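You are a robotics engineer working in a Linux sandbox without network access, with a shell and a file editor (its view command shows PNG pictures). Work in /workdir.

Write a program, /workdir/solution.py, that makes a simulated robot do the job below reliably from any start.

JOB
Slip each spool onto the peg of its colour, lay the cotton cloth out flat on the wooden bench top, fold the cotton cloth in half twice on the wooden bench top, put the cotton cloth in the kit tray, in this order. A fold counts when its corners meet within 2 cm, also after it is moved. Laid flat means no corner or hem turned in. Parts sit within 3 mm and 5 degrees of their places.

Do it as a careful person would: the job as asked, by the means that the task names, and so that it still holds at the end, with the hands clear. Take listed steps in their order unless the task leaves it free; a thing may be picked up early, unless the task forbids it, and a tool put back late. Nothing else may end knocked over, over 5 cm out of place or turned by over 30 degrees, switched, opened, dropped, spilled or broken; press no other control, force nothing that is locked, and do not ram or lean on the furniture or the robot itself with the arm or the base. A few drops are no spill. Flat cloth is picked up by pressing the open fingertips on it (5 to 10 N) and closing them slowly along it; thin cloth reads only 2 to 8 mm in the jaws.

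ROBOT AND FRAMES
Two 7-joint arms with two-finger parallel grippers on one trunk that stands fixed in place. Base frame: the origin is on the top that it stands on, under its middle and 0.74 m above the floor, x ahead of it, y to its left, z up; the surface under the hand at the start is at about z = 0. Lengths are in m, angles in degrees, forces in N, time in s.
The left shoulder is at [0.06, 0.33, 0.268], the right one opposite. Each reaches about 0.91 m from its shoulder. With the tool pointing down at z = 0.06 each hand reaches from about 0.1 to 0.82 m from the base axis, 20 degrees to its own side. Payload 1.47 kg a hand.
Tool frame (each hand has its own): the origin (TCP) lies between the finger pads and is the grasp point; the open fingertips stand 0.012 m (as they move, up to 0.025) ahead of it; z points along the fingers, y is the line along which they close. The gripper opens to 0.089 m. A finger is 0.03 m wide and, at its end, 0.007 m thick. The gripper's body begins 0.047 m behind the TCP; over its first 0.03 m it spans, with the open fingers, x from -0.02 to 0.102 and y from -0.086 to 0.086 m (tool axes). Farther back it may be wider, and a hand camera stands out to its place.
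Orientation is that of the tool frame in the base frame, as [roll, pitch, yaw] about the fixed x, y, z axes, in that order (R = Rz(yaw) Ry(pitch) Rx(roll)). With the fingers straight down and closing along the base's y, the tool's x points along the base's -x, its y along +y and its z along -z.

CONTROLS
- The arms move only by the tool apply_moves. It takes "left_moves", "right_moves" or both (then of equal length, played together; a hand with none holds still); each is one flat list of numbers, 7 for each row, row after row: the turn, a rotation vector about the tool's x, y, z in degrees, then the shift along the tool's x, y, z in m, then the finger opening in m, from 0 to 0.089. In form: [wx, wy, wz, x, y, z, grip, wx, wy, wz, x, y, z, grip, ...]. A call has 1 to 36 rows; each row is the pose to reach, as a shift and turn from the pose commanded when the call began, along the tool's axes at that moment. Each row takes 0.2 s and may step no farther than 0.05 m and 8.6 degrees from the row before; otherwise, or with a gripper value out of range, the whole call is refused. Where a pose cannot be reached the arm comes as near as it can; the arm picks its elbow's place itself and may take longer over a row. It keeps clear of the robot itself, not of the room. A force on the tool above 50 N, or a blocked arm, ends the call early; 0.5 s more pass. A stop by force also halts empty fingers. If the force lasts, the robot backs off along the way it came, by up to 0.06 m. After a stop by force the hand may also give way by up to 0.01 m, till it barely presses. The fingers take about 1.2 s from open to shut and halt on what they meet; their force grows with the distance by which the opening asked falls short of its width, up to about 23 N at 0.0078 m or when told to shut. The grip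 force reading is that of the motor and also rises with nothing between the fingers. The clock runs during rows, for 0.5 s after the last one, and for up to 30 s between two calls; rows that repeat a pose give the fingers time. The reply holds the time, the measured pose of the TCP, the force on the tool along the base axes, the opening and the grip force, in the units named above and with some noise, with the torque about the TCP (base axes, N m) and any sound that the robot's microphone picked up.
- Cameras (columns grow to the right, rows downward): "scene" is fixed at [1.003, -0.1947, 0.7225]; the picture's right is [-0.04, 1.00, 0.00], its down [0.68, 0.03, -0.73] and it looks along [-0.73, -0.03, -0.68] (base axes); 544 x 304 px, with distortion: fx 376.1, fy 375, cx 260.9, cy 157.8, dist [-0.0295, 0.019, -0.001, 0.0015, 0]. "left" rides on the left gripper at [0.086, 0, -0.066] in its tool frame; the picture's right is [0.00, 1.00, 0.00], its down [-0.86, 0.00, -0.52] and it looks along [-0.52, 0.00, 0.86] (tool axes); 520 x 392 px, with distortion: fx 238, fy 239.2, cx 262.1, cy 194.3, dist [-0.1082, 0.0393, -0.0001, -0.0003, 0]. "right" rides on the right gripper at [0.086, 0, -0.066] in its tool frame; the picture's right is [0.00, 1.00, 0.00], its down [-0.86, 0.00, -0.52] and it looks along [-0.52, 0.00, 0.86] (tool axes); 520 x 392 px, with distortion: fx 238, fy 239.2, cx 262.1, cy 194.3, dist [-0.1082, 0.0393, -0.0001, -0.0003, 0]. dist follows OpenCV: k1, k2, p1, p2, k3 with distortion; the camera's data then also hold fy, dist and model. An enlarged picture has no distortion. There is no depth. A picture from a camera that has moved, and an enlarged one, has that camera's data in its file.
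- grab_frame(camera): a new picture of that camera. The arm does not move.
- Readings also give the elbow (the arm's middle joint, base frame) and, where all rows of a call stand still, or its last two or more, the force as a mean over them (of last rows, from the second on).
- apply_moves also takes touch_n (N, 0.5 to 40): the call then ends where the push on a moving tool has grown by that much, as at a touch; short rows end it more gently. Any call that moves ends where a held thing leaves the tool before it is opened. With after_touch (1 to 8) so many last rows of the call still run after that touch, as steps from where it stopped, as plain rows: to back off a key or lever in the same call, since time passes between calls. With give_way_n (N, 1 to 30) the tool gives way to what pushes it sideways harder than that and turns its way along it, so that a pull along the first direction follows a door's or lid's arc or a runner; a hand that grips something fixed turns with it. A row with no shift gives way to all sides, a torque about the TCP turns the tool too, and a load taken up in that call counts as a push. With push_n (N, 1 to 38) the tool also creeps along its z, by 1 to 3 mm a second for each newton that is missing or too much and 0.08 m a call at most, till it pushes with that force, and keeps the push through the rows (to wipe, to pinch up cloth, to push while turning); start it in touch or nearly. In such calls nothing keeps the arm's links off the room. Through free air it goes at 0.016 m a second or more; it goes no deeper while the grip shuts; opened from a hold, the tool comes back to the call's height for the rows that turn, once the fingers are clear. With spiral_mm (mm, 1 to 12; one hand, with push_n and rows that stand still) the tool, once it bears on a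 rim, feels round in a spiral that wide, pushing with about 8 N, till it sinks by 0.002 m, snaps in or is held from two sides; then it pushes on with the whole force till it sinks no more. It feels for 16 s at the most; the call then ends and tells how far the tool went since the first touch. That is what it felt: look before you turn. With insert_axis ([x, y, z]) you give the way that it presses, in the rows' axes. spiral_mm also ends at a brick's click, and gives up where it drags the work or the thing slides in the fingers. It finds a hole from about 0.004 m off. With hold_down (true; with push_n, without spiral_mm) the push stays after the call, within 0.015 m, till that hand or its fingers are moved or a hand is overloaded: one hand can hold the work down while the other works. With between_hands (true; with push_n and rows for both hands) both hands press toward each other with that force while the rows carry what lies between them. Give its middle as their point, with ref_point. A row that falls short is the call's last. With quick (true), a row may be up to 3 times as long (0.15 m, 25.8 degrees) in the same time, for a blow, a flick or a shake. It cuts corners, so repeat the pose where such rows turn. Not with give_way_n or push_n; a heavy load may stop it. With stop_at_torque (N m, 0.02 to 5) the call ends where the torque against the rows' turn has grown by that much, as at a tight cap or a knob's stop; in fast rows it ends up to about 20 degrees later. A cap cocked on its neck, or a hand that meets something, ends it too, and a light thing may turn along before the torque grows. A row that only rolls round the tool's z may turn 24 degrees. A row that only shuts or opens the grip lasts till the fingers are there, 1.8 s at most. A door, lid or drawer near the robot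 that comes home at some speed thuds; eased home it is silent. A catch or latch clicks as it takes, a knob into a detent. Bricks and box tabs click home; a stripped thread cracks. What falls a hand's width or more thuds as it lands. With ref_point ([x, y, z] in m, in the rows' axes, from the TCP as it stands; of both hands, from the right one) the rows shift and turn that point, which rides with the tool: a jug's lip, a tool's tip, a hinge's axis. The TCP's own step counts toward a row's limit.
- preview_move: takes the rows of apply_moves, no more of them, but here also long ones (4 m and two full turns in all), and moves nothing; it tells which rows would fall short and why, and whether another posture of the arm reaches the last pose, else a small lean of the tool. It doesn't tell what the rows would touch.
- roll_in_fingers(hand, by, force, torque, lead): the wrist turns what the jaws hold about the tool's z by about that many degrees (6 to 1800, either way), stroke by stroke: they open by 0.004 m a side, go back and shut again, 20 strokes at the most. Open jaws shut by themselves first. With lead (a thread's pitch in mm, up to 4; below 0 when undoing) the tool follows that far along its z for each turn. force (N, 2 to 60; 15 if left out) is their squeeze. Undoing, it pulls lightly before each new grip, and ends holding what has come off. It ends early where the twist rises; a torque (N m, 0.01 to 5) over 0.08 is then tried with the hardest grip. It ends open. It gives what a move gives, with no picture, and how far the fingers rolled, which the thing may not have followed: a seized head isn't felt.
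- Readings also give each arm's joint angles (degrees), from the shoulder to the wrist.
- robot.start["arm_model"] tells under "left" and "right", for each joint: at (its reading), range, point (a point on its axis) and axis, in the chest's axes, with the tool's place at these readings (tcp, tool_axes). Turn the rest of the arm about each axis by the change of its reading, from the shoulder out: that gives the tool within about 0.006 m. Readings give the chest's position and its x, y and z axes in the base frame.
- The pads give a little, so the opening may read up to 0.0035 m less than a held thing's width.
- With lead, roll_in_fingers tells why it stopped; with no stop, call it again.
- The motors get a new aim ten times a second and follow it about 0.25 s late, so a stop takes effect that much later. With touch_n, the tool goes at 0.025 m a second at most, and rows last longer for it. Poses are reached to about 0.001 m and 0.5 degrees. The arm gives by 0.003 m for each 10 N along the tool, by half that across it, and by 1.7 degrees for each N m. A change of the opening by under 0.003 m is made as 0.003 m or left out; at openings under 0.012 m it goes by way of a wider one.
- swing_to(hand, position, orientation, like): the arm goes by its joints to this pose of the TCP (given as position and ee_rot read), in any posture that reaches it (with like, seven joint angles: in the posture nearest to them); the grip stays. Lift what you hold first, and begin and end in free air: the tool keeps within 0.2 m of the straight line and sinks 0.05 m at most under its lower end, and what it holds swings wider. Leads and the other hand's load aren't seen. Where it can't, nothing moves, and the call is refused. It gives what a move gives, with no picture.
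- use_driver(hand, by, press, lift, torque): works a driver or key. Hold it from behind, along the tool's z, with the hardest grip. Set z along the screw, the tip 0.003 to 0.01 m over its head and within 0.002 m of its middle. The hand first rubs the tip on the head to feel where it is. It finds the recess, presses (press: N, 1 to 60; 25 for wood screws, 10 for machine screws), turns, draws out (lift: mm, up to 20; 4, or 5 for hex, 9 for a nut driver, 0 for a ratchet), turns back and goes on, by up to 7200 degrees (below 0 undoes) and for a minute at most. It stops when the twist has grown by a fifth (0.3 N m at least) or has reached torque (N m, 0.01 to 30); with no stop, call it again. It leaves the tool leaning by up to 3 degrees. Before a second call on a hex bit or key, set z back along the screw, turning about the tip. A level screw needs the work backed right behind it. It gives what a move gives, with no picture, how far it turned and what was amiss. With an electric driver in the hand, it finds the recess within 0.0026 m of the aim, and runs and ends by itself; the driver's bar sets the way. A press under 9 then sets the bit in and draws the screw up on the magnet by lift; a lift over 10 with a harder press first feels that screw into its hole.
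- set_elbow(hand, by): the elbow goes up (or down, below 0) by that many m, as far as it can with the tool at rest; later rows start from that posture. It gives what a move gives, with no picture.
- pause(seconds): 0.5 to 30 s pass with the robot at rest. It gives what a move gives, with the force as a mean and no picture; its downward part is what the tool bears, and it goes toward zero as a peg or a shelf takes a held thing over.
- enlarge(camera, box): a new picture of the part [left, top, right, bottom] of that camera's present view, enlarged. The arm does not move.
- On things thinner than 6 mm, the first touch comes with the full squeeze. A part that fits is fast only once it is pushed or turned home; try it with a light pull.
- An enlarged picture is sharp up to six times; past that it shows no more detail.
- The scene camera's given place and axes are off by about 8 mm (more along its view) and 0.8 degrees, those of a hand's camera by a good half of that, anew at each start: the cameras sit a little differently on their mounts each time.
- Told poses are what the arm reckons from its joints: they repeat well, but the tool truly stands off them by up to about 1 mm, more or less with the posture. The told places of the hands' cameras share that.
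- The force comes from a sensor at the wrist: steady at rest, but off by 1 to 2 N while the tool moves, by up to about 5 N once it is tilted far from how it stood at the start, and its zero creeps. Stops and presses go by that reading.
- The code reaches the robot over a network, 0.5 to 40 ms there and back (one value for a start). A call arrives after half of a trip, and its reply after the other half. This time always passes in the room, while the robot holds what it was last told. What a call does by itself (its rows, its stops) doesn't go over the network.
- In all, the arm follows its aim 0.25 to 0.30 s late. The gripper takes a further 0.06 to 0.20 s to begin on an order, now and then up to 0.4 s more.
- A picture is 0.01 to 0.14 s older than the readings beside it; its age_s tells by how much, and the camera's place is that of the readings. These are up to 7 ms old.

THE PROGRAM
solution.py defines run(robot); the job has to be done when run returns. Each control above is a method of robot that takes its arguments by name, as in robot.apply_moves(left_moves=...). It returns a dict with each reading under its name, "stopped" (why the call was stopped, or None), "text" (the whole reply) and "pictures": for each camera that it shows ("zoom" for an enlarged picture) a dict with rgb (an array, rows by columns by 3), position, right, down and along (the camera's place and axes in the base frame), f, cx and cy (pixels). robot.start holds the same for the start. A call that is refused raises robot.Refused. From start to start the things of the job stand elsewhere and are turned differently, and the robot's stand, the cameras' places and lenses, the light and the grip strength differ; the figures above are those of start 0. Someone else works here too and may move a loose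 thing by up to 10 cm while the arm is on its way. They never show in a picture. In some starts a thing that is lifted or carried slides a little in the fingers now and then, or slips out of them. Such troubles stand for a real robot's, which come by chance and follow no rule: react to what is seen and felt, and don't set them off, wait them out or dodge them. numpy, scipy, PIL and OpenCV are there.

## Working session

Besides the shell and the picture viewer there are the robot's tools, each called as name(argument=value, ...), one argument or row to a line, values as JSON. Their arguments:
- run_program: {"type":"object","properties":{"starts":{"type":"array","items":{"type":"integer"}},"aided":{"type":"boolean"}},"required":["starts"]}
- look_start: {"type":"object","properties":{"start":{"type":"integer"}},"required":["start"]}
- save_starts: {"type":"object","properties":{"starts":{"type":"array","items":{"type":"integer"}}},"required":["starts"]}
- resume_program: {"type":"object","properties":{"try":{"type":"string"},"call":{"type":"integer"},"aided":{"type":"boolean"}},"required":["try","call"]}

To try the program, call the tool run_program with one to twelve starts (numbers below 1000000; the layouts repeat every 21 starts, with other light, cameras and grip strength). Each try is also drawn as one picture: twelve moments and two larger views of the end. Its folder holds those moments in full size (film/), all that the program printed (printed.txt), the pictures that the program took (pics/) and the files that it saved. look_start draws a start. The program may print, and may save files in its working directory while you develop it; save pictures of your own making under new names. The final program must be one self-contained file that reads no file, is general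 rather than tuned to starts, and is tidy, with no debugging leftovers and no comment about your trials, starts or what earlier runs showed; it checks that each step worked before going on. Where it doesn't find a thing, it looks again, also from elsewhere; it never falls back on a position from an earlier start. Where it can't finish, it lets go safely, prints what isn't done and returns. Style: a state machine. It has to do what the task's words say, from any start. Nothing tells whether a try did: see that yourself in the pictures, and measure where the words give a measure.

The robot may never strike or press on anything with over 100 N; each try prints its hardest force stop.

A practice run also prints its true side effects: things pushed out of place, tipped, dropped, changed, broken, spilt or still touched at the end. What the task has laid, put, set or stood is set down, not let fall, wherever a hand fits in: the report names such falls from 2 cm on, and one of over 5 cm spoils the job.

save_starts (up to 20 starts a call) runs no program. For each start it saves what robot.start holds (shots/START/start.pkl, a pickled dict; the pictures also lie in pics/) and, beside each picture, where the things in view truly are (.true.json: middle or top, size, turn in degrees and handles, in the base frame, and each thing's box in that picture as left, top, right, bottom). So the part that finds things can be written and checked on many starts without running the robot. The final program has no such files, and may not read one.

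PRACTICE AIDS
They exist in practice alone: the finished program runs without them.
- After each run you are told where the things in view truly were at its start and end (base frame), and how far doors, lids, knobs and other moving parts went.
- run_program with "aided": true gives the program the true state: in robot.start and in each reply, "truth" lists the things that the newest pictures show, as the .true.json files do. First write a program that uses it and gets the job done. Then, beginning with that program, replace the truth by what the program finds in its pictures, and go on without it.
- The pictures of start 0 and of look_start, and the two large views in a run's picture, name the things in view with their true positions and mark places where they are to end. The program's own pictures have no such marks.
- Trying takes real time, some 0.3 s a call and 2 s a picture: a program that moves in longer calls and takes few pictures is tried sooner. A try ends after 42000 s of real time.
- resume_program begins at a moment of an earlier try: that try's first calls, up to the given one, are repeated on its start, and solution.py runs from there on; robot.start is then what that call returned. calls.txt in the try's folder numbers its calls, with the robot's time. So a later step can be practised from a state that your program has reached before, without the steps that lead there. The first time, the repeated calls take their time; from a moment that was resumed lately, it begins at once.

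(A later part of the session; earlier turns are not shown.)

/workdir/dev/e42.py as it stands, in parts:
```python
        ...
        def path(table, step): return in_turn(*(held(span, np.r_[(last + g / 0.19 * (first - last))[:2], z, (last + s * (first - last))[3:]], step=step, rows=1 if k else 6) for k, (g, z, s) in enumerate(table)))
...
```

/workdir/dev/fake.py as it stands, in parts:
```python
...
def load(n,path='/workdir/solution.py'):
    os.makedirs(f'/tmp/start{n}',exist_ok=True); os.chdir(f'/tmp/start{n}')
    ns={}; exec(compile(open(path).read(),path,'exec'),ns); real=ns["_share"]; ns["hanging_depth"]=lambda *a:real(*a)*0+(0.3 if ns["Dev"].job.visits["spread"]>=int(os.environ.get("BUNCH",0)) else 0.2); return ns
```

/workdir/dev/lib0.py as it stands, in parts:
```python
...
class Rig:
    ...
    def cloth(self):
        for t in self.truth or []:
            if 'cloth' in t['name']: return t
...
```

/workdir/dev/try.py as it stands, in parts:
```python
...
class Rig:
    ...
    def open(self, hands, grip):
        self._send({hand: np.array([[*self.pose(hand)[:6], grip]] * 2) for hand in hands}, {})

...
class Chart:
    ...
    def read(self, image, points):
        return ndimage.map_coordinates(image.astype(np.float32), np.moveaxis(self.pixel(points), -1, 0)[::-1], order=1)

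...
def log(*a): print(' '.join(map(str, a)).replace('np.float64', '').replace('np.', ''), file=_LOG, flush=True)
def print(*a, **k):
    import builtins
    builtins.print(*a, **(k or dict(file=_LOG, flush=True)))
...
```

```bash
cd /workdir && grep -n "STROKE" runs/044_start63/log.txt runs/044_start147/log.txt | cut -c1-260; grep -v "^  \[" runs/044_start147/log.txt | sed -n 14,75p | cut -c1-330
```

```text
runs/044_start63/log.txt:197:STROKE (True, {'left': [249, -178], 'right': [606, -538]}, 'pull', 0, '')
runs/044_start63/log.txt:198:STROKE (False, {'left': [604, -185], 'right': [255, -526]}, 'pull', 12, 'IKl[607,-182,35][36,-15,0,125,0,65,0]')
runs/044_start63/log.txt:208:STROKE (True, {'right': [604, -185]}, 'pull', 0, '')
runs/044_start63/log.txt:215:STROKE (True, {'right': [255, -526]}, 'pull', 0, '')
runs/044_start147/log.txt:306:STROKE (True, {'left': [257, -179], 'right': [606, -543]}, 'pull', 0, '')
runs/044_start147/log.txt:307:STROKE (False, {'left': [606, -192], 'right': [254, -521]}, 'pull', 12, 'IKl[609,-189,35][36,-15,0,125,0,65,0]')
runs/044_start147/log.txt:317:STROKE (True, {'right': [606, -192]}, 'pull', 0, '')
runs/044_start147/log.txt:324:STROKE (True, {'right': [254, -521]}, 'pull', 0, '')
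runs/044_start147/log.txt:386:STROKE (False, {'left': [607, -201], 'right': [250, -557]}, 'pull', 0, 'IKl[601,-206,35][37,-15,0,125,0,65,0]')
runs/044_start147/log.txt:391:STROKE (True, {'right': [607, -201]}, 'pull', 0, '')
runs/044_start147/log.txt:398:STROKE (True, {'right': [250, -557]}, 'pull', 0, '')
runs/044_start147/log.txt:410:STROKE (True, {'left': [255, -206], 'right': [606, -552]}, 'pull', 10, '')
SEEN inspect0 area 0.25 cut 0 None -> spread
TRUE inspect0 call 80 [[118, -717, 9], [224, -697, 1], [267, -711, 32], [175, -555, 1]] open 0.27 top 0.07 spread [108, 184]
STATE spread t 120.4 real 125
CHOICES stale 0 [(1.9, [264, -674], [182, -543]), (1.4, [190, -522], [201, -663]), (1.0, [283, -660], [182, -543]), (1.0, [190, -522], [136, -682])]
LAY_BY (False, 0, [([182, -543], '#0:1.9'), ([264, -674], '#0:1.9')], 'IKl[183,-543,34][76,-15,0,125,0,65,0]')
PINCH ({'right': ([182, -543], 205, [-0.0, -0.0])}, [(0.0888, 0.1), (0.0032, 6.7)])
DRAW (True, [156, -522], 0.57, [414, -235])
STATE inspect t 138.5 real 175
SEEN inspect0 area 0.443 cut 0 ('corners', [[351, -579], [412, -315], [110, -375], [94, -529]], 'sides', [262, 271, 308, 155], 'gaps', [20, 56, 19, 3]) -> spread
TRUE inspect0 call 92 [[96, -404, 1], [88, -526, 8], [287, -578, 17], [298, -367, 1]] open 0.45 top 0.045 spread [205, 263]
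STATE spread t 142.7 real 179
CHOICES stale 0 [(1.7, [110, -500], [314, -561]), (1.4, [132, -417], [314, -561]), (1.1, [351, -384], [135, -427]), (1.0, [303, -559], [336, -368])]
LAY_BY (False, 0, [([314, -561], '#0:1.7'), ([110, -500], '#0:1.7')], 'IKr[109,-499,34][-102,-15,0,125,0,65,0]')
LAY_BY (False, 180, [([110, -500], '#0:1.7'), ([314, -561], '#0:1.7')], 'IKl[109,-499,34][92,-15,0,125,0,65,0]')
LAY_BY (False, 180, [([132, -417], '#1:1.4'), ([314, -561], '#1:1.4')], 'arms(12, 2)-106')
LAY_BY (False, 0, [([314, -561], '#1:1.4'), ([132, -417], '#1:1.4')], 'IKr[131,-415,34][-30,-15,0,125,0,65,0]')
LAY_BY (False, 0, [([135, -427], '#2:1.1'), ([351, -384], '#2:1.1')], 'arms(11, 14)-40')
LAY_BY (False, 180, [([351, -384], '#2:1.1'), ([135, -427], '#2:1.1')], 'IKr[135,-427,31][-52,-15,0,125,0,65,0]')
PINCH ({'left': ([339, -375], 107, [4.0, -11.0]), 'right': ([303, -559], 216, [-0.0, -0.0])}, [(0.0029, 6.9), (0.0032, 6.6)])
HANG 0.213 span 218
TRUE hang call 102 [[387, -297, 100], [328, -529, 102], [348, -563, 368], [351, -278, 293]] open 0.13 top 0.379 spread [239, 380]
LAY_BY failed (None, 0, [([336, -368], '#3:1.0'), ([303, -559], '#3:1.0')], 'arms(23, 23)-10')
TROUBLE no safe path ['spread:1992', 'spread:1484', '<genexpr>:1484', 'g:2143', 'lay_by:1546', '_carry3:2179', '_carry2:2169', 'carry:1366', 'go:347', 'move:319'] arms(23, 23)-10
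TRUE trouble call 102 [[387, -297, 100], [328, -529, 102], [348, -563, 368], [351, -278, 293]] open 0.13 top 0.379 spread [239, 380]
spread: no safe path
STATE inspect t 175.9 real 296
SEEN inspect0 area 0.23 cut 0 ('corners', [[464, -495], [497, -177], [354, -201], [405, -482]], 'sides', [60, 320, 145, 286], 'gaps', [0, 37, 20, 1]) -> spread
TRUE inspect0 call 118 [[411, -194, 1], [421, -451, 1], [479, -492, 28], [435, -206, 2]] open 0.25 top 0.054 spread [76, 307]
STATE spread t 185.7 real 303
CHOICES stale 1 [(1.6, [421, -440], [407, -216]), (1.6, [456, -369], [382, -231]), (1.6, [419, -447], [467, -277]), (1.4, [442, -473], [418, -216])]
PINCH ({'left': ([382, -231], 134, [-0.0, 0.0]), 'right': ([456, -369], 134, [-0.0, 0.0])}, [(0.0032, 8.0), (0.0024, 5.7)])
HANG 0.179 span 305
TRUE hang call 127 [[389, -236, 340], [341, -367, 113], [356, -604, 258], [361, -421, 190]] open 0.14 top 0.377 spread [195, 378]
LAY_BY (True, 0, [([382, -231], 'fresh1:1.6'), ([456, -369], 'fresh1:1.6')], [469, -375])
STATE inspect t 222.3 real 429
SEEN inspect0 area 0.47 cut 0 None -> spread
TRUE inspect0 call 136 [[562, -171, 1], [357, -364, 2], [460, -565, 5], [459, -423, 1]] open 0.48 top 0.035 spread [142, 407]
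STATE spread t 231.2 real 437
CHOICES stale 0 [(1.2, [401, -356], [525, -537]), (1.1, [394, -360], [493, -555]), (1.1, [401, -356], [493, -555]), (1.1, [394, -360], [525, -537])]
PINCH ({'left': ([402, -364], 97, [1.0, -12.0]), 'right': ([525, -537], 168, [-0.0, 0.0])}, [(0.0024, 26.3), (0.0024, 25.7)])
LAY_BY failed (None, 180, [([401, -356], '#0:1.2'), ([525, -537], '#0:1.2')], 'IKl[401,-357,34][68,-15,0,125,0,65,0]')
TROUBLE no safe path ['spread:1992', 'spread:1484', '<genexpr>:1484', 'g:2143', 'lay_by:1538', '_carry3:2179', '_carry2:2169', 'carry:1366', 'go:347', 'move:319'] IKl[401,-357,34][68,-15,0,125,0,65,0]
TRUE trouble call 142 [[561, -179, 1], [387, -355, 4], [477, -556, 19], [450, -434, 1]] open 0.45 top 0.034 spread [126, 387]
spread: no safe path
STATE inspect t 253.5 real 491
SEEN inspect0 area 0.472 cut 0 None -> spread
TRUE inspect0 call 154 [[557, -172, 1], [349, -354, 6], [472, -563, 19], [450, -434, 1]] open 0.49 top 0.032 spread [132, 401]
STATE spread t 260.4 real 497
CHOICES stale 1 [(1.6, [381, -356], [500, -557]), (1.6, [537, -516], [550, -284]), (1.6, [524, -513], [399, -335]), (1.6, [397, -427], [532, -281])]
PINCH ({'left': ([549, -292], 86, [-2.0, -24.0]), 'right': ([537, -516], 86, [0.0, 0.0])}, [(0.0024, 26.0), (0.0019, 26.0)])
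HANG 0.167 span 263
TRUE hang call 164 [[328, -175, 295], [346, -391, 125], [291, -613, 304], [348, -403, 206]] open 0.13 top 0.372 spread [239, 440]
LAY_BY (True, 0, [([550, -284], 'fresh1:1.6'), ([537, -516], 'fresh1:1.6')], [469, -375])
STATE inspect t 298.1 real 621
SEEN inspect0 area 0.393 cut 0 ('corners', [[575, -566], [565, -185], [456, -141], [462, -607]], 'sides', [120, 382, 117, 466], 'gaps', [14, 8, 30, 33]) -> spread
TRUE inspect0 call 173 [[497, -156, 1], [389, -364, 9], [499, -603, 5], [479, -368, 1]] open 0.42 top 0.029 spread [213, 447]
STATE spread t 307.1 real 627
CHOICES stale 0 [(2.2, [412, -352], [517, -574]), (1.3, [509, -180], [414, -375]), (1.1, [412, -352], [505, -536]), (0.2, [509, -180], [517, -574])]
PINCH ({'left': ([418, -357], 139, [9.0, -8.0]), 'right': ([517, -574], 115, [-0.0, 0.0])}, [(0.0019, 25.3), (0.0019, 25.9)])
HANG 0.291 span 323
TRUE hang call 183 [[340, -179, 64], [339, -203, 337], [337, -554, 333], [323, -498, 58]] open 0.07 top 0.366 spread [281, 462]
LAY_BY (True, 180, [([412, -352], '#0:2.2'), ([517, -574], '#0:2.2')], [469, -375])
```

```bash
cd /workdir && sed -n 330,400p src/a_arms.py
```

```text
    def _send(self, rows, options):
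        moves = {}
        for hand, own in rows.items():
            rot, here, flat = self.axes(hand), self.position(hand), []
            for row in own:
                flat += [*Rotation.from_matrix(rot.T @ tool_axes(*row[3:6])).as_rotvec(degrees=True),
                         *(rot.T @ (row[:3] - here)), np.clip(row[6], 0, OPEN)]
            moves[hand + '_moves'] = [round(float(x), 5) for x in flat]
        stopped = self.call('apply_moves', **moves, **options)['stopped']
        for hand, own in rows.items():
            self.grip[hand] = min(self.width(hand), OPEN) if stopped and own[-1][6] > 0.01 else own[-1][6]
        if not stopped and 'push_n' not in options and any(dist(self.position(hand), own[-1][:3]) > 0.015 for hand, own in rows.items()):
            return 'the arm fell short'
        return stopped

    def go(self, ways, **options):
        stopped = self.move(ways, **options)
        if stopped:
            raise Trouble(stopped)

    def open(self, hands, grip):
        self._send({hand: np.array([[*self.pose(hand)[:6], grip]] * 2) for hand in hands}, {})

    def posture(self, hand, pose):
        """Joints for the pose with the elbow up, or None."""
        arm = self.arm[hand]
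        wrist = pose[:3] - Arm.LENGTH * tool_axes(*pose[3:6])[:, 2]
        azimuth = arm.azimuth(wrist)
        q = [-SIDE[hand] * azimuth, -15, 0, 125, 0, 65, 0]
        for share in np.linspace(1, 0, 1 + int(np.linalg.norm(pose[4:6]) / 25), endpoint=False)[::-1]:
            rot = tool_axes(azimuth + 180, *(share * pose[4:6]))
            q = arm.inverse(q, wrist + Arm.LENGTH * rot[:, 2], rot, steps=25, free=np.arange(7) != 2)
            if q is None:
                return None
        q[6] = wrap(q[6] + SIDE[hand] * (pose[3] - azimuth - 180))
        return q if np.all(arm.excess(q) < 0) else None

    def gap_in(self, state):
        return self.gap({h: self.arm[h].balls(q, pose[6]) for h, (pose, q) in state.items()})

    def stance(self, ways, spare=0.0):
        """The state with the hands at these waypoints and the elbows up, or None if that is not safe."""
        for recline in (29, 21, 12) if any(way.get('ease') for way in ways.values()) else (29,):
            state = self.state()
            for hand, way in ways.items():
                pose = self.pose_at(hand, way, recline)
                state[hand] = pose, self.posture(hand, pose)
            if all(q is not None for _, q in state.values()) and self.gap_in(state) >= spare:
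                return state
        return None

    def _swung(self, swings, state):
        """The state after these swings, given as (hand, pose, joints), or None if one of them is not safe."""
        state = dict(state)
        least = min(0.0, self.gap_in(state) - 0.004)
        for hand, pose, last in swings:
            if any(hand == other and np.abs(last - q).max() < 4 for other, q in self.barred):
                return None
            first = state[hand][1]
            for share in np.linspace(0.1, 1, 10):
                state[hand] = pose, first + share * (last - first)
                if self.gap_in(state) < least:
                    return None
        return state

    def swing(self, hand, pose, q):
        """Returns whether the robot found a way there; where it did not, it is not asked again."""
        orientation = Rotation.from_matrix(tool_axes(*pose[3:6])).as_euler('xyz', degrees=True)
        try:
            reply = self.call('swing_to', hand=hand, position=pose[:3].tolist(), orientation=orientation.tolist(), like=q.tolist())
```

```bash
cd /workdir/dev && cat even.py; python3 even.py 044; python3 stows.py 044
```

```text
from vis import *
import re
ims=[]
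for run in sys.argv[1:]:
  for d in dirs(run):
    L=open(d+'/log.txt').read().split('\n'); last=''; out=[]
    for i,l in enumerate(L):
        if l.startswith('STATE') and l.split()[1]!='inspect': last=l.split()[1]
        if l.startswith('TRUE inspect') and l[12] in '12':
            k=int(l.split()[3])-1; f=glob.glob(f'{d}/k{k:03d}_inspect*.pkl')
            if not f: continue
            v=load(f[0]); t=[t for t in v.truth if 'own_corners' in t][0]
            c=Cloth(v,np.array(t['centre'][:2]),0.27 if l[12]=='2' else 0.35)
            out.append(f"{last[:6]}:{c.stripes(c.centre,0.3)[1]:.2f}/{l.split('spread')[1].strip(' []').split(', ')[l[12]=='2']}")
            if last=='stow':
                ch=Chart(c.centre,0.125,0.001,-90); im=show(v.sample(ch.points,0.003)[0])[::-1].copy(); cv2.putText(im,d[-3:]+' '+out[-1][5:],(3,14),0,0.5,(0,0,0),1); ims.append(im)
    print(d.split('/')[-1],*out)
montage(ims[-18:],6,1.0)
044_start63 fold_o:0.97/11 bring_:0.98/14 fold_t:0.98/14 fold_t:0.98/22 turn_r:0.97/20 bring_:0.98/20 stow:0.91/19
044_start101 fold_o:0.99/6 bring_:0.99/12 fold_t:0.98/16 turn_r:0.98/13 bring_:0.98/13 stow:0.98/23
044_start134 fold_o:0.99/20 bring_:0.99/20 fold_t:0.99/12 turn_r:0.96/19 bring_:0.97/19 stow:0.97/16
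044_start135 fold_o:0.98/11 bring_:0.98/11 fold_t:0.98/6 turn_r:0.98/5 bring_:0.98/14 stow:0.98/6
044_start136 fold_o:0.99/8 bring_:0.99/10 fold_t:0.98/13 turn_r:0.98/9 bring_:0.98/19 stow:0.96/9
044_start137 fold_o:0.99/6 bring_:0.99/11 fold_t:0.98/12 turn_r:0.98/11 bring_:0.98/14 stow:0.98/7
044_start139 fold_o:0.98/5 bring_:0.98/12 fold_t:0.98/13 turn_r:0.98/11 bring_:0.98/12 stow:0.97/9
044_start141 fold_o:0.98/11 bring_:0.98/16 fold_t:0.98/17 turn_r:0.98/14 bring_:0.98/15 stow:0.98/14
044_start142 fold_o:0.99/5 bring_:0.99/6 fold_t:0.98/10 turn_r:0.98/10 bring_:0.98/9 stow:0.98/10
044_start143 fold_o:0.99/2 bring_:0.99/4 fold_t:0.98/13 turn_r:0.98/11 bring_:0.99/10 stow:0.97/6
044_start144 fold_o:0.98/12 bring_:0.98/20 fold_t:0.98/8 turn_r:0.98/4 bring_:0.98/6 stow:0.97/6
044_start147 fold_o:0.99/13 bring_:0.99/13 fold_t:0.99/18 turn_r:0.95/17 bring_:0.96/17 stow:0.98/17
044_101 top 19 -> 38 ends [-78, -60, 93, 111] len 171 w [36, 32] F [8, 10, 8] [-138,2,-46] [143,-1,24] preC [-7, 2, 1, -11] 
044_134 top 25 -> 23 ends [-82, -79, 96, 104] len 180 w [35, 32] F [7, 10, 7] [-162,-13,-32] [118,9,23] preC [-4, -9, 6, -5] 
044_135 top 21 -> 24 ends [-78, -77, 101, 101] len 178 w [36, 36] F [6, 9, 10] [-109,24,-40] [126,13,53] preC [-2, -2, 1, -3] 
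044_136 top 14 -> 21 ends [-82, -82, 95, 97] len 178 w [32, 32] F [7, 9, 7] [-158,-14,-44] [122,7,23] preC [-5, -3, 0, -3] 
044_137 top 17 -> 18 ends [-84, -82, 96, 99] len 180 w [36, 32] F [6, 10, 8] [-160,-12,-32] [121,8,23] preC [-6, -1, -2, -5] 
044_139 top 15 -> 22 ends [-81, -73, 96, 98] len 174 w [36, 32] F [10, 13, 9] [-177,-28,-37] [103,14,19] preC [-6, -5, 1, -2] 
044_141 top 20 -> 29 ends [-81, -73, 85, 90] len 165 w [30, 30] F [4, 6, 5] [-107,-18,-58] [123,-27,42] preC [-7, 0, 0, -10] 
044_142 top 19 -> 20 ends [-85, -83, 95, 95] len 179 w [32, 32] F [7, 11, 11] [-159,-15,-44] [121,8,23] preC [-6, 2, 0, -6] 
044_143 top 19 -> 39 ends [-72, -66, 90, 99] len 163 w [32, 32] F [6, 9, 9] [-138,1,-47] [142,-1,24] preC [-9, -1, 0, -9] 
044_144 top 17 -> 22 ends [-77, -75, 101, 101] len 177 w [32, 36] F [6, 8, 8] [-140,0,-46] [141,0,24] preC [-5, -2, -1, -4] 
044_147 top 20 -> 24 ends [-84, -78, 100, 100] len 181 w [32, 35] F [5, 6, 5] [-154,-11,-45] [126,6,23] preC [-12, -4, 3, -11] 
044_63 top 19 -> 30 ends [-67, -53, 95, 100] len 157 w [35, 38] F [6, 10, 10] [-155,-12,-45] [126,6,24] preC [-9, -16, 3, -7] 
```

View /workdir/dev/v.png

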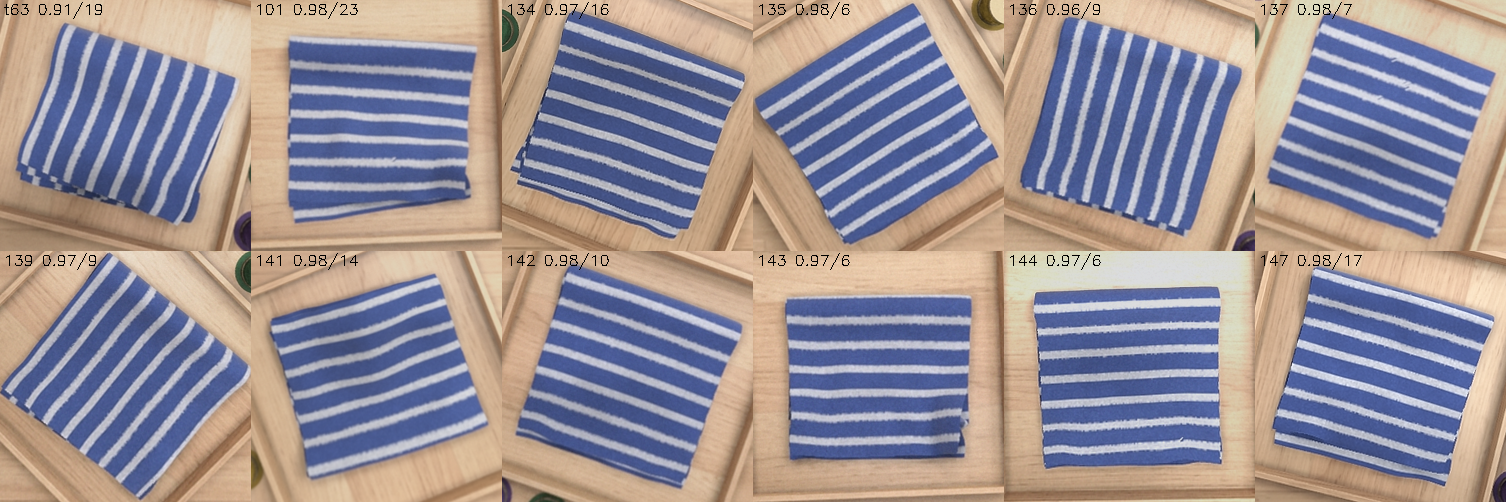

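```bash
cd /workdir && cat src/c_kit.py src/f_spools.py
```

```text
# ---------------------------------------------------------------- finding the tray and the spools

COLOURS = {'purple': (0.11, 0.72), 'green': (-0.62, -0.12), 'yellow': (0.01, -0.61), 'red': (0.62, 0.08)}
CREAM = (-0.1, 0.02)
TRAY_FLOOR, SPOOL_TOP = 0.006, 0.048
PEG_PITCH = 0.06


def fit_circle(chart, inner, centre, radius, slack):
    """The middle of a circle of about this radius within which `inner` is high."""
    rays = np.array([towards(a) for a in range(0, 360, 6)])
    for reach in (slack, slack / 2):
        radii = radius + np.linspace(-reach, reach, 41)
        fall = -np.gradient(chart.read(inner, centre + rays[:, None] * radii[:, None]), axis=1)
        edge, terms = radii[fall.argmax(1)], np.c_[rays, np.ones(len(rays))]
        weight = sharp = np.clip(fall.max(1), 1e-6, np.median(fall.max(1)) + 1e-6)
        for _ in range(8):
            fit = np.linalg.lstsq(terms * weight[:, None], edge * weight, rcond=None)[0]
            weight = sharp / np.hypot(1, (terms @ fit - edge) / 0.0003)
        centre, radius = centre + fit[:2], fit[2]
    return centre


def find_spools(view, centre, half, z=SPOOL_TOP):
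    """Upright spools with their top at this height: an even cream ring round a dark hole."""
    chart = Chart(centre, half, float(np.clip(half / 200, 0.0004, 0.0012)))
    rgb, inside = view.sample(chart.points, z)
    light = np.log(blur(rgb, 0.7).min(-1))
    ring = chart.ring_mean(light, 0.0075, 0.0135)
    rough = np.sqrt(np.maximum(chart.ring_mean(light ** 2, 0.0075, 0.0135) - ring ** 2, 0))
    cream = (off_tint(chart.ring_mean(rgb, 0.0075, 0.0135), CREAM) < 0.15) & (chart.ring_mean(inside, 0, 0.0135) > 0.99)
    score = np.minimum(ring - chart.ring_mean(light, 0, 0.004), 0.9) - 3 * rough
    return [fit_circle(chart, -blur(np.exp(light), 1), point, 0.005, 0.0025) for point in chart.peaks(score * cream, 0.15, 0.02)]


def find_discs(view, centre, half):
    """The coloured discs at the feet of empty pegs, as (place, colour)."""
    chart = Chart(centre, half, float(np.clip(half / 150, 0.0005, 0.0015)))
    rgb = blur(view.sample(chart.points, TRAY_FLOOR + 0.001)[0], 1)
    found = []
    for colour, wanted in COLOURS.items():
        match = off_tint(rgb, wanted) < 0.3
        score = chart.ring_mean(match, 0, 0.018) - chart.ring_mean(match, 0.024, 0.03)
        for point in chart.peaks(score, 0.72, 0.03):
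            found.append((fit_circle(chart, tint(rgb) @ unit(wanted), point, 0.021, 0.004), colour))
    return found


def twine_colour(view, spot):
    """The colour on the side of an upright spool that faces the camera, or None."""
    facing = bearing(view.position[:2] - spot)
    around = np.array([[spot + 0.014 * towards(facing + a) for a in range(-50, 51, 5)]] * 12)
    rgb = view.sample(around, np.linspace(TRAY_FLOOR + 0.006, SPOOL_TOP - 0.01, 12)[:, None])[0]
    shares = {colour: np.mean(off_tint(rgb, wanted) < 0.33) for colour, wanted in COLOURS.items()}
    colour = max(shares, key=shares.get)
    return colour if shares[colour] > 0.3 else None


def find_toppled(view, centre, half, colour, peg):
    """The middle of a spool of this colour that lies on its side away from its peg, and the likelier heading of its axis."""
    chart = Chart(centre, half, half / 200)
    twine = off_tint(blur(view.sample(chart.points, TRAY_FLOOR + 0.02)[0], 1), COLOURS[colour]) < 0.33
    twine &= np.linalg.norm(chart.points - peg, axis=-1) > 0.03
    twine = cv2.morphologyEx(twine.astype(np.uint8), cv2.MORPH_OPEN, disc(0.004 / chart.step))
    for contour in sorted(cv2.findContours(twine, cv2.RETR_EXTERNAL, cv2.CHAIN_APPROX_NONE)[0], key=cv2.contourArea, reverse=True):
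        if 0.0005 < cv2.contourArea(contour) * chart.step ** 2 < 0.002:
            box = chart.place(cv2.boxPoints(cv2.minAreaRect(contour)))
            return box.mean(0), bearing(max(np.diff(box, axis=0), key=np.linalg.norm))
    raise Trouble(f'the {colour} spool is not in view')


class Tray:
    """The kit tray, placed by its row of pegs. `across` points from the pegs to the large compartment."""

    def __init__(self, pegs, colours, across):
        self.pegs, self.colours = dict(zip(colours, pegs)), colours
        self.along = unit(pegs[-1] - pegs[0])
        self.across = perp(self.along) * np.sign(perp(self.along) @ across)
        self.row = np.mean(pegs, axis=0)
        self.centre = self.row + 0.1275 * self.across
        self.bay = self.row + 0.159 * self.across
        self.filled, self.loose = [], []

    def distance(self, points):
        """How far these points are outside the tray."""
        local = np.abs((np.asarray(points) - self.centre) @ np.array([self.along, self.across]).T)
        return np.linalg.norm(np.maximum(local - [0.131, 0.161], 0), axis=-1)

    def holds(self, points):
        """Whether all of these points are in the large compartment."""
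        return np.abs((points - self.bay) @ np.array([self.along, self.across]).T).max() < 0.138

    def rim_balls(self):
        """The rim, as rows of place and radius."""
        corners = self.centre + np.array([[1, 1], [-1, 1], [-1, -1], [1, -1]]) * [0.128, 0.158] @ [self.along, self.across]
        rim = np.vstack([np.linspace(a, b, 30, endpoint=False) for a, b in zip(corners, np.roll(corners, 1, axis=0))])
        return [[*point, 0.014, 0.008] for point in rim]

    def spool_balls(self):
        return [[*peg, 0.036, 0.02] for peg in self.pegs.values()]


def find_tray(view, centre, half, before=None):
    """The tray with its filled pegs and loose spools, or None. `before` tells the colours of pegs that are covered."""
    spools = find_spools(view, centre, half)
    marks = [(point, colour) for point, colour in find_discs(view, centre, half) if all(dist(point, s) > 0.012 for s in spools)]
    marks += [(point, None) for point in spools if before]
    best, most = None, 2.5
    for ((a, _), (b, _)), (i, j) in itertools.product(itertools.permutations(marks, 2), itertools.combinations(range(4), 2)):
        if abs(dist(a, b) - (j - i) * PEG_PITCH) > 0.01:
            continue
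        slots = a + np.outer(np.arange(4) - i, (b - a) / (j - i))
        hits = {k: mark for k, slot in enumerate(slots) for mark in marks if dist(mark[0], slot) < 0.007}
        colours = before.colours if before else [colour for _, colour in hits.values()]
        if len(set(colours)) < 4 or any(colour not in (None, colours[k]) for k, (_, colour) in hits.items()):
            continue
        step, first = np.polyfit(list(hits), [point for point, _ in hits.values()], 1)
        pegs = first + np.outer(np.arange(4) - 1.5, unit(step) * PEG_PITCH) + 1.5 * step
        loose = [s for s in spools if np.linalg.norm(pegs - s, axis=1).min() > 0.007]
        if before:
            side = perp(step) * np.sign(perp(before.along) @ before.across)
            worth = len(hits) - dist(pegs, list(before.pegs.values()))
        else:
            side, worth = sum((s - first for s in loose), np.zeros(2)), len(hits) * bool(loose)
        if worth > most:
            best, most = Tray(pegs, colours, side), worth
            best.filled, best.loose = [colours[k] for k, (_, colour) in hits.items() if colour is None], loose
    return best


# ---------------------------------------------------------------- putting spools on pegs

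class Spools:
    """Heights here are those of the middle of the finger pads."""
    LOOK, CARRY, OVER_PEG, HOLD = 0.135, 0.104, 0.09, 0.04
    SEATED = 0.06
    JAWS = 0.056
    TILTS = range(0, 33, 4)
    TIP_UP = 76

    def __init__(self, rig, place):
        self.rig, self.place, self.eyes = rig, place, place.eyes
        self.hand = min(HANDS, key=lambda h: dist(rig.arm[h].base, place.tray.centre))

    def way(self, spot, z, tilt, **more):
        """The pads over this spot, with the fingers tilted towards the arm's base."""
        azimuth = self.rig.arm[self.hand].azimuth(spot)
        lean = -tilt * towards(azimuth)
        return dict(p=[*spot, z] - 0.012 * tool_axes(azimuth + 180, *lean)[:, 2], yaw=azimuth + 180, lean=lean, **more)

    def height(self):
        return self.rig.position(self.hand)[2] + 0.012 * self.rig.axes(self.hand)[2, 2]

    def tilt_for(self, *spots):
        """The least tilt with which the hand can go down at each of these spots in turn."""
        for tilt in self.TILTS:
            if self.rig.can({self.hand: [self.way(spot, z, tilt) for spot in spots for z in (self.CARRY, self.HOLD, self.CARRY + 0.01)]}):
                return tilt
        raise Trouble('a spool or its peg is out of reach')

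    def holds(self):
        return self.rig.grip[self.hand] < 0.01 and 0.026 < self.rig.width(self.hand) < 0.04

    def mount(self, spot):
        """Takes the spool that stands at about this spot to the peg of its colour."""
        rig, hand = self.rig, self.hand
        if not any(self.place.alone(hand, self.way(spot, self.LOOK, tilt, grip=self.JAWS)) for tilt in self.TILTS):
            raise Trouble('a spool is out of reach')
        view = self.eyes.close(hand, spot, 0.035, (TRAY_FLOOR, SPOOL_TOP))
        spot = min(find_spools(view, spot, 0.035), key=lambda seen: dist(seen, spot), default=None)
        colour = None if spot is None else twine_colour(view, spot)
        if colour is None:
            raise Trouble('the spool is not where it was')
        tilt = self.tilt_for(spot, self.place.tray.pegs[colour])
        rig.go({hand: [self.way(spot, self.CARRY, tilt), self.way(spot, 0.068, tilt, step=0.02)]})
        rig.go({hand: self.way(spot, self.HOLD, tilt, step=0.005)}, touch_n=7)
        rig.move({hand: dict(grip=0.0)})
        try:
            self.deliver(colour, tilt)
        except Trouble:
            self.put_down(tilt)
            raise
        rig.move({hand: dict(grip=0.045)})
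        rig.go({hand: dict(z=self.CARRY + 0.012)})

    def deliver(self, colour, tilt):
        rig, hand = self.rig, self.hand
        for _ in range(3):
            if not self.holds():
                raise Trouble('no spool in the fingers')
            peg = self.place.tray.pegs[colour]
            rig.go({hand: [dict(z=max(rig.position(hand)[2], self.CARRY + 0.012)), self.way(peg, self.CARRY, tilt)]})
            view = self.eyes.close(hand, peg, 0.04, (TRAY_FLOOR,))
            found = [seen for seen, own in find_discs(view, peg, 0.05) if own == colour]
            if not found:
                self.place.see_tray(hand, grip=0.0)
            elif self.slip_on(found[0], tilt):
                return
        raise Trouble('the spool does not go onto its peg')

    def slip_on(self, peg, tilt):
        rig, hand = self.rig, self.hand
        rig.go({hand: [self.way(peg, self.CARRY - 0.004, tilt), dict(rows=2)]})
        for force in (3, 9):
            if self.height() > self.SEATED:
                rig.move({hand: dict(z=0.05, step=0.004)}, touch_n=force)
        if self.height() > self.SEATED and self.holds():
            rig.move({hand: dict(rows=4)}, push_n=8, spiral_mm=5, insert_axis=(-rig.axes(hand)[2]).tolist())
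        if self.HOLD + 0.004 < self.height() < 0.079:
            rig.move({hand: dict(z=0.05, step=0.004)}, touch_n=6)
        return self.holds() and self.height() < self.SEATED

    def put_down(self, tilt):
        """Stands a spool that is still in the fingers on a free part of the tray's floor."""
        rig, hand, tray = self.rig, self.hand, self.place.tray
        if self.holds():
            spots = [tray.bay + 0.07 * (i * tray.along + j * tray.across) for i, j in itertools.product((-1, 0, 1), repeat=2)]
            spots.sort(key=lambda spot: -min([dist(spot, other) for other in tray.loose], default=0))
            for spot in spots:
                ways = [dict(z=max(rig.position(hand)[2], self.CARRY + 0.012)), self.way(spot, self.CARRY, tilt)]
                if rig.can({hand: ways}, {hand: dict(z=0.045)}):
                    rig.move({hand: ways})
                    break
            rig.move({hand: dict(z=0.045, step=0.005)}, touch_n=3)
        rig.move({hand: dict(grip=self.JAWS)})

    def stand_up(self, view, colour):
        """Takes a toppled spool round its twine, tips it upright by leaning the hand the other way, and stands it in the tray."""
        tray = self.place.tray
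        spot, _ = find_toppled(view, tray.centre, 0.3, colour, tray.pegs[colour])
        spot, axis = find_toppled(self.place.look(spot, 0.06), spot, 0.06, colour, tray.pegs[colour])
        with self.rig.minding(tray.spool_balls()):
            lean = self.take_toppled(spot, axis) or self.take_toppled(spot, axis + 90)
            if not lean:
                raise Trouble('the fingers did not get hold of the toppled spool')
            try:
                self.stand(self.TIP_UP - lean)
            except Trouble:
                self.put_down(0)
                raise

    def take_toppled(self, spot, axis):
        """Grips across this axis with the fingers leaning along it. Returns that lean if they hold the spool."""
        rig, hand = self.rig, self.hand
        for lean, yaw in itertools.product((28, 20, 14), (axis, axis + 180)):
            way = dict(tip=[*(spot + 0.005 * towards(yaw)), 0.011], yaw=yaw, lean=lean * towards(yaw), grip=self.JAWS, step=0.005)
            if self.place.alone(hand, at_height(way, 0.06), {hand: way}):
                rig.move({hand: way}, touch_n=4)
                rig.move({hand: dict(grip=0.0)})
                held = self.holds()
                rig.go({hand: [dict(grip=0.0 if held else self.JAWS), dict(z=0.1, step=0.02)]})
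                return lean if held else None
        raise Trouble('the toppled spool is out of reach')

    def stand(self, lean):
        rig, hand, bay = self.rig, self.hand, self.place.tray.bay
        for turn in (180, 135, -135, 90, -90, 45, -45, 25, -25):
            yaw = rig.arm[hand].azimuth(bay) + turn
            way = dict(tip=[*(bay - 0.04 * towards(yaw)), 0.01], yaw=yaw, lean=-lean * towards(yaw), step=0.004)
            off = {hand: [dict(grip=self.JAWS), dict(by=[*(0.03 * towards(yaw)), 0.045], step=0.015), dict(z=0.14)]}
            if self.place.alone(hand, at_height(way, 0.09), {hand: way}, off):
                rig.go({hand: at_height(way, 0.042, step=0.015)})
                rig.move({hand: way}, touch_n=3)
                rig.move({hand: dict(grip=self.JAWS)})
                return rig.go(off)
        raise Trouble('there is no way to stand the spool up')
```

```bash
cd /workdir && cat src/d_outline.py
```

```text
# ---------------------------------------------------------------- finding the cloth

BLUE = (-0.35, 0.62)
SIZE = 0.355

Corner = collections.namedtuple('Corner', 'place index inward onward clean')
Corner.__doc__ = """A point of the outline, with the directions of the outline before and after it, both leading away from it."""


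def fit_line(points):
    """A point and a direction; strays count little."""
    line = cv2.fitLine((points * 1000).astype(np.float32), cv2.DIST_FAIR, 1.0, 0.01, 0.01).ravel().astype(float)
    return line[2:] / 1000, line[:2] * np.sign(line[:2] @ (points[-1] - points[0]) + 1e-12)


def crossing(first, second):
    (a, u), (b, v) = first, second
    return a + u * ((b - a) @ perp(v)) / (u @ perp(v))


def opened(mask, radius):
    return cv2.morphologyEx(mask.astype(np.uint8), cv2.MORPH_OPEN, disc(radius)) > 0


def closed(mask, radius):
    return cv2.morphologyEx(mask.astype(np.uint8), cv2.MORPH_CLOSE, disc(radius)) > 0


def cloth_mask(chart, view):
    """Where blue cloth and its white stripes are, and where the picture shows nothing of the bench.

    Glaring wood looks white too, so what is overexposed or wider than a stripe counts as cloth only where other cloth lies around it.
    """
    rgb, inside = view.sample(chart.points, 0.003)
    rgb = blur(rgb, 0.6)
    red, blue = np.moveaxis(tint(rgb), -1, 0)
    dyed = opened((blue - red > 0.68) & (red < -0.15) & (blue > 0.35), 1)
    black = opened((rgb[..., 2] < 0.45) & ~dyed, 0.004 / chart.step)
    near = cv2.dilate(dyed.astype(np.uint8), disc(0.014 / chart.step)) > 0
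    overexposed = rgb * view.wood > 246
    glare = overexposed[..., 0] | opened((blue - red > 0.2) & (rgb[..., 1] > 1.1), 0.008 / chart.step)
    mask = near & ~black & ((blue - red > 0.3) & (red < -0.08) & (blue > 0.1) | overexposed[..., 2])
    mask &= closed(opened(mask & ~glare, 1), 0.018 / chart.step)
    return rgb, opened(mask, 1).astype(np.uint8), ~inside | black


class Cloth:
    """The cloth as seen from above: its outline (anticlockwise, a point each millimetre) and the run of its stripes."""

    def __init__(self, view, centre, half):
        self.view, self.chart = view, Chart(centre, half, max(0.001, half / 350))
        rgb, mask, hidden = cloth_mask(self.chart, view)
        contours = cv2.findContours(mask, cv2.RETR_EXTERNAL, cv2.CHAIN_APPROX_NONE)[0]
        contour = max(contours, key=cv2.contourArea, default=np.zeros((1, 1, 2), np.int32))
        self.area = cv2.contourArea(contour) * self.chart.step ** 2
        if self.area < 0.001:
            raise Trouble('the cloth is not in view')
        self.mask = cv2.drawContours(np.zeros_like(mask), [contour], -1, 1, -1)
        self.centre = self.chart.points[self.mask > 0].mean(0)
        line = ndimage.gaussian_filter1d(self.chart.place(contour[::-1, 0]), 1.2, axis=0, mode='wrap')
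        run = np.r_[0, np.cumsum(np.linalg.norm(np.diff(line, axis=0), axis=1))]
        self.outline = np.array([np.interp(np.arange(0, run[-1], 0.001), run, axis) for axis in line.T]).T
        hidden = cv2.dilate(np.pad(hidden[1:-1, 1:-1], 1, constant_values=True).astype(np.uint8), disc(4))
        self.cut = self.chart.read(hidden, self.outline) > 0
        self.white = blur(np.log(rgb[..., 0] / rgb[..., 2]), 0.8)
        down, right = np.gradient(self.white)
        core = cv2.erode(self.mask, disc(0.0055 / self.chart.step))
        self.flow = np.array([down ** 2 - right ** 2, -2 * down * right, down ** 2 + right ** 2]) * core

    def along(self, first, last):
        return self.outline[np.arange(first, last, np.sign(last - first)) % len(self.outline)]

    def inner(self, inset):
        """The points of the cloth that are this far within its outline."""
        return self.chart.points[cv2.erode(self.mask, disc(inset / self.chart.step)) > 0]

    def stripes(self, centre, radius):
        """The direction of the stripes near this place, and how well they agree on it (0 to 1)."""
        near = cv2.circle(np.zeros_like(self.mask), np.round(self.chart.pixel(centre)).astype(int), int(radius / self.chart.step), 1, -1)
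        flow = self.flow[:, near > 0].sum(1)
        return towards(bearing(flow) / 2), np.hypot(*flow[:2]) / (flow[2] + 1e-9)

    def corners(self):
        """The points where the outline turns. A clean one is square, with straight edges and stripes along one of them."""
        before, after = (np.roll(self.outline, k, axis=0) - self.outline for k in (20, -20))
        angle = np.degrees(np.arctan2(after[:, 0] * before[:, 1] - after[:, 1] * before[:, 0], np.sum(after * before, axis=1))) % 360
        found = []
        for i in np.flatnonzero((angle < 140) & (angle == ndimage.minimum_filter1d(angle, 31, mode='wrap'))):
            if self.cut[np.arange(i - 25, i + 25) % len(self.cut)].any():
                continue
            arms = [self.along(i + 5 * way, i + 42 * way) for way in (-1, 1)]
            lines = [fit_line(arm) for arm in arms]
            (_, inward), (_, onward) = lines
            crooked = max(np.std((arm - point) @ perp(way)) for arm, (point, way) in zip(arms, lines))
            run, even = self.stripes(self.outline[i] + 0.022 * (inward + onward), 0.02)
            askew = min(abs(run @ inward), abs(run @ onward))
            clean = even * np.exp(-(inward @ onward / 0.35) ** 2 - (crooked / 0.002) ** 2 - (askew / 0.35) ** 2)
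            place = crossing(*lines) if clean > 0.4 else self.outline[i]
            found.append(Corner(place, i, inward, onward, float(clean)))
        return found

    def hems(self):
        """Pairs of corners that may end one hem, as (worth, first, second). Stripes meet a hem squarely or run along it."""
        count = len(self.outline)
        tangent = np.roll(self.outline, -5, axis=0) - np.roll(self.outline, 5, axis=0)
        doubled = 2 * np.arctan2(tangent[:, 1], tangent[:, 0])
        flow = [self.chart.read(blur(part, 0.005 / self.chart.step), self.outline) for part in self.flow]
        square = -(flow[0] * np.cos(doubled) + flow[1] * np.sin(doubled)) / (flow[2] + 1e-9)
        found, whole = [], SIZE * 1000
        for a, b in itertools.permutations(self.corners(), 2):
            arc = np.arange(a.index, a.index + (b.index - a.index) % count) % count
            if dist(a.place, b.place) > 0.11:
                across = np.sum(square[arc]) / whole
                length = 0.6 * np.exp(-((len(arc) - whole) / 30) ** 2) - 0.6 * max(len(arc) - 380, 0) / 100
                found.append((a.clean + b.clean + max(1.3 * across, -across) + length, a, b))
        return found

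    def frame(self):
        """The four straight edges nearest to the outline: their crossings (anticlockwise), and how far the outline falls short of each."""
        box = cv2.boxPoints(cv2.minAreaRect((self.outline * 1000).astype(np.float32))) / 1000
        nearest = sorted(np.linalg.norm(self.outline - corner, axis=1).argmin() for corner in box)
        lines = []
        for first, last in zip(nearest, nearest[1:] + [nearest[0] + len(self.outline)]):
            if last - first < 40:
                return None
            lines.append(fit_line(self.along(first + 10, last - 10)))
        if any(abs(lines[k - 1][1] @ lines[k][1]) > 0.5 for k in range(4)):
            return None
        corners = np.array([crossing(lines[k - 1], lines[k]) for k in range(4)])
        return corners, np.array([np.linalg.norm(self.outline - corner, axis=1).min() for corner in corners])

    def flawed_hems(self):
        """The hems of a nearly flat cloth, as (worth, first, second): the more of their corners is missing, the more they are worth."""
        places, gaps = self.frame() or ([], [])
        corners = []
        for k, (place, gap) in enumerate(zip(places, gaps)):
            inward, onward = unit(places[k - 1] - place), unit(places[k - 3] - place)
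            corners.append(Corner(place + 0.6 * gap * unit(inward + onward), k, inward, onward, 1.0))
        return [(60 * (gaps[k - 1] + gaps[k]), corners[k - 1], corners[k]) for k in range(len(corners))]

    def rectangle(self, short, long, fault, droop=0.0):
        """The corners (anticlockwise), if the outline keeps within `fault` of a rectangle whose sides lie in these ranges.

        An end that droops may make the sides look shorter.
        """
        frame = self.frame()
        if frame is None or self.cut.any():
            return None
        corners, gaps = frame
        sides = np.roll(corners, 1, axis=0) - corners
        lengths = np.sort(np.linalg.norm(sides, axis=1))
        fits = short[0] - droop <= lengths[0] and lengths[1] <= short[1] and long[0] - droop <= lengths[2] and lengths[3] <= long[1]
        astray = np.min([np.abs((self.outline - corner) @ perp(unit(side))) for corner, side in zip(corners, sides)], axis=0)
        return corners if fits and max(gaps.max(), astray.max()) <= fault else None


def hanging_depth(view, left, right):
    """How far down the cloth hangs between these two fingertips."""
    places, step = np.linspace(left[:2], right[:2], 100), 0.003
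    heights = np.arange(left[2], 0.0, -step)
    rgb = blur(view.sample(np.broadcast_to(places, (len(heights), *places.shape)), heights[:, None])[0], 1)
    red, green, blue = np.moveaxis(rgb * view.wood, -1, 0)
    dyed = closed((blue > 1.12 * red) & (blue > 1.06 * green) | (blue > 0.95 * red) & (rgb[..., 1] < 0.8), 7)
    blobs = ndimage.label(dyed)[0]
    cloth = dyed & (blobs == np.bincount(blobs.ravel(), dyed.ravel()).argmax())
    return np.median((cloth * (left[2] + step - heights[:, None])).max(0))


def rear_edge(view, near):
    """The x of the cloth's rear edge, a little to the left of this corner."""
    chart = Chart(near + [0.008, 0.02], [0.022, 0.012], 0.001)
    rgb = view.sample(chart.points, 0.0)[0]
    covered = (rgb[..., 2] > 1.5 * rgb[..., 0]).mean(0) > 0.4
    return chart.points[0, covered.argmax(), 0] if covered.any() else near[0]
```

```bash
cd /workdir && ls runs/044_start143 | head -20; cat > /tmp/jump.py <<'EOF'
import glob,re,pickle,numpy as np,os
for d in sorted(glob.glob('/workdir/runs/0[34]*_start*')):
    if not os.path.exists(d+'/log.txt'): continue
    L=open(d+'/log.txt').read().split('\n')
    S=[l for l in L if l.startswith('SPOOLS')]
    pegs=[np.array(eval(l.split('pegs')[1])).mean(0) for l in S if 'pegs' in l]
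    sv=[l for l in L if l.startswith('SURVEY')]
    out=[]
    if pegs and sv:
        if np.linalg.norm(pegs[0]-pegs[-1])>15: out.append(('pegs',pegs[0],pegs[-1]))
    if len(S)>2: out.append(('M',len(S)))
    out+=[l[:70] for l in L if l.startswith('mount_spools:')]
    if out: print(d.split('/')[-1],out)
EOF
python3 /tmp/jump.py
```

```text
calls.txt
film
film.png
k003_survey_left.pkl
k004_survey_right.pkl
k007_survey_left.pkl
k008_survey_right.pkl
k011_survey_left.pkl
k012_survey_right.pkl
k014_survey_left.pkl
k015_survey_right.pkl
k017_mount_spools_left.pkl
k021_mount_spools_left.pkl
k029_mount_spools_left.pkl
k032_mount_spools_left.pkl
k037_mount_spools_left.pkl
k043_mount_spools_left.pkl
k048_mount_spools_left.pkl
k054_mount_spools_left.pkl
k059_mount_spools_left.pkl
035_start39 ['mount_spools: stopped in row 6 (left hand): the held thing left the to']
035_start62 ['mount_spools: stopped in row 6 (left hand): the held thing left the to']
036_start43 ['mount_spools: stopped in row 6 (left hand): the held thing left the to']
036_start44 ['mount_spools: no spool in the fingers']
036_start54 ['mount_spools: stopped in row 6 (left hand): the held thing left the to']
037_start64 [('M', 3), 'mount_spools: test']
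037_start70 ['mount_spools: no place to look from', 'mount_spools: no place to look from', 'mount_spools: no place to look from', 'mount_spools: no place to look from', 'mount_spools: no place to look from', 'mount_spools: no place to look from', 'mount_spools: no place to look from', 'mount_spools: no place to look from', 'mount_spools: no place to look from', 'mount_spools: no place to look from', 'mount_spools: no place to look from', 'mount_spools: no place to look from']
037_start73 [('M', 3), 'mount_spools: test']
040_start62 ['mount_spools: stopped in row 5 (left hand): the held thing left the to']
043_start131 ['mount_spools: stopped in row 6 (left hand): the held thing left the to']
043_start137 ['mount_spools: stopped in row 8 (left hand): the held thing left the to']
044_start143 [('M', 4), 'mount_spools: stopped in row 7 (left hand): the held thing left the to']
```

```bash
cd /workdir && cat > /tmp/jump2.py <<'EOF'
import glob,re,pickle,numpy as np,os
for d in sorted(glob.glob('/workdir/runs/03[5-7]_start*')+glob.glob('/workdir/runs/04*_start*')):
    F=sorted(glob.glob(d+'/k*.pkl'))
    if not F or not os.path.exists(d+'/log.txt'): continue
    tray=[];cloth=[];sp=[];stage=True
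    for f in F:
        if not ('survey' in f or 'mount' in f or 'inspect' in f): continue
        t=pickle.load(open(f,'rb'))['truth'] or []
        for x in t:
            if 'tray' in x['name'] and 'centre' in x and x['centre'][2]>0.02: tray.append(x['centre'][:2])
            if 'own_corners' in x and stage: cloth.append(x['centre'][:2])
        s=[x['centre'] for x in t if 'spool' in x['name']]
        if len(s)==4 and stage: sp.append((os.path.basename(f)[:4],np.array(s)))
        if 'inspect' in f: stage=False
    out=[]
    if tray and np.ptp(tray,axis=0).max()>0.012: out.append(('tray',np.ptp(tray,axis=0).round(3)))
    if cloth and np.ptp(cloth,axis=0).max()>0.012: out.append(('cloth',np.ptp(cloth,axis=0).round(3)))
    for (a,A),(b,B) in zip(sp,sp[1:]):
        m=np.linalg.norm(A-B,axis=1)
        for i in np.flatnonzero(m>0.012):
            if A[i,2]<0.035 and B[i,2]<0.035: out.append((a,b,int(i),(B[i]-A[i]).round(3).tolist()))
    if out: print(d.split('/')[-1],out)
EOF
timeout 550 python3 /tmp/jump2.py
```

```text
035_start39 [('k059', 'k067', 3, [0.039, -0.06, 0.0])]
035_start62 [('k032', 'k040', 3, [0.051, 0.027, 0.0])]
036_start43 [('k053', 'k061', 3, [0.034, -0.051, 0.0])]
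036_start54 [('k033', 'k041', 0, [-0.035, -0.017, 0.0])]
037_start64 [('k055', 'k065', 3, [-0.019, -0.077, -0.004]), ('k067', 'k083', 3, [-0.015, 0.018, 0.004])]
037_start73 [('k054', 'k064', 1, [0.097, 0.02, -0.004]), ('k066', 'k081', 1, [-0.024, -0.019, 0.004])]
040_start62 [('k018', 'k026', 1, [-0.027, 0.062, 0.0])]
043_start131 [('k020', 'k028', 0, [-0.045, 0.031, 0.0])]
043_start137 [('k041', 'k049', 0, [-0.055, 0.187, 0.0])]
044_start143 [('k021', 'k029', 2, [0.137, -0.077, -0.004]), ('k043', 'k048', 2, [0.0, -0.013, -0.001]), ('k067', 'k082', 2, [-0.091, -0.003, 0.004])]
```

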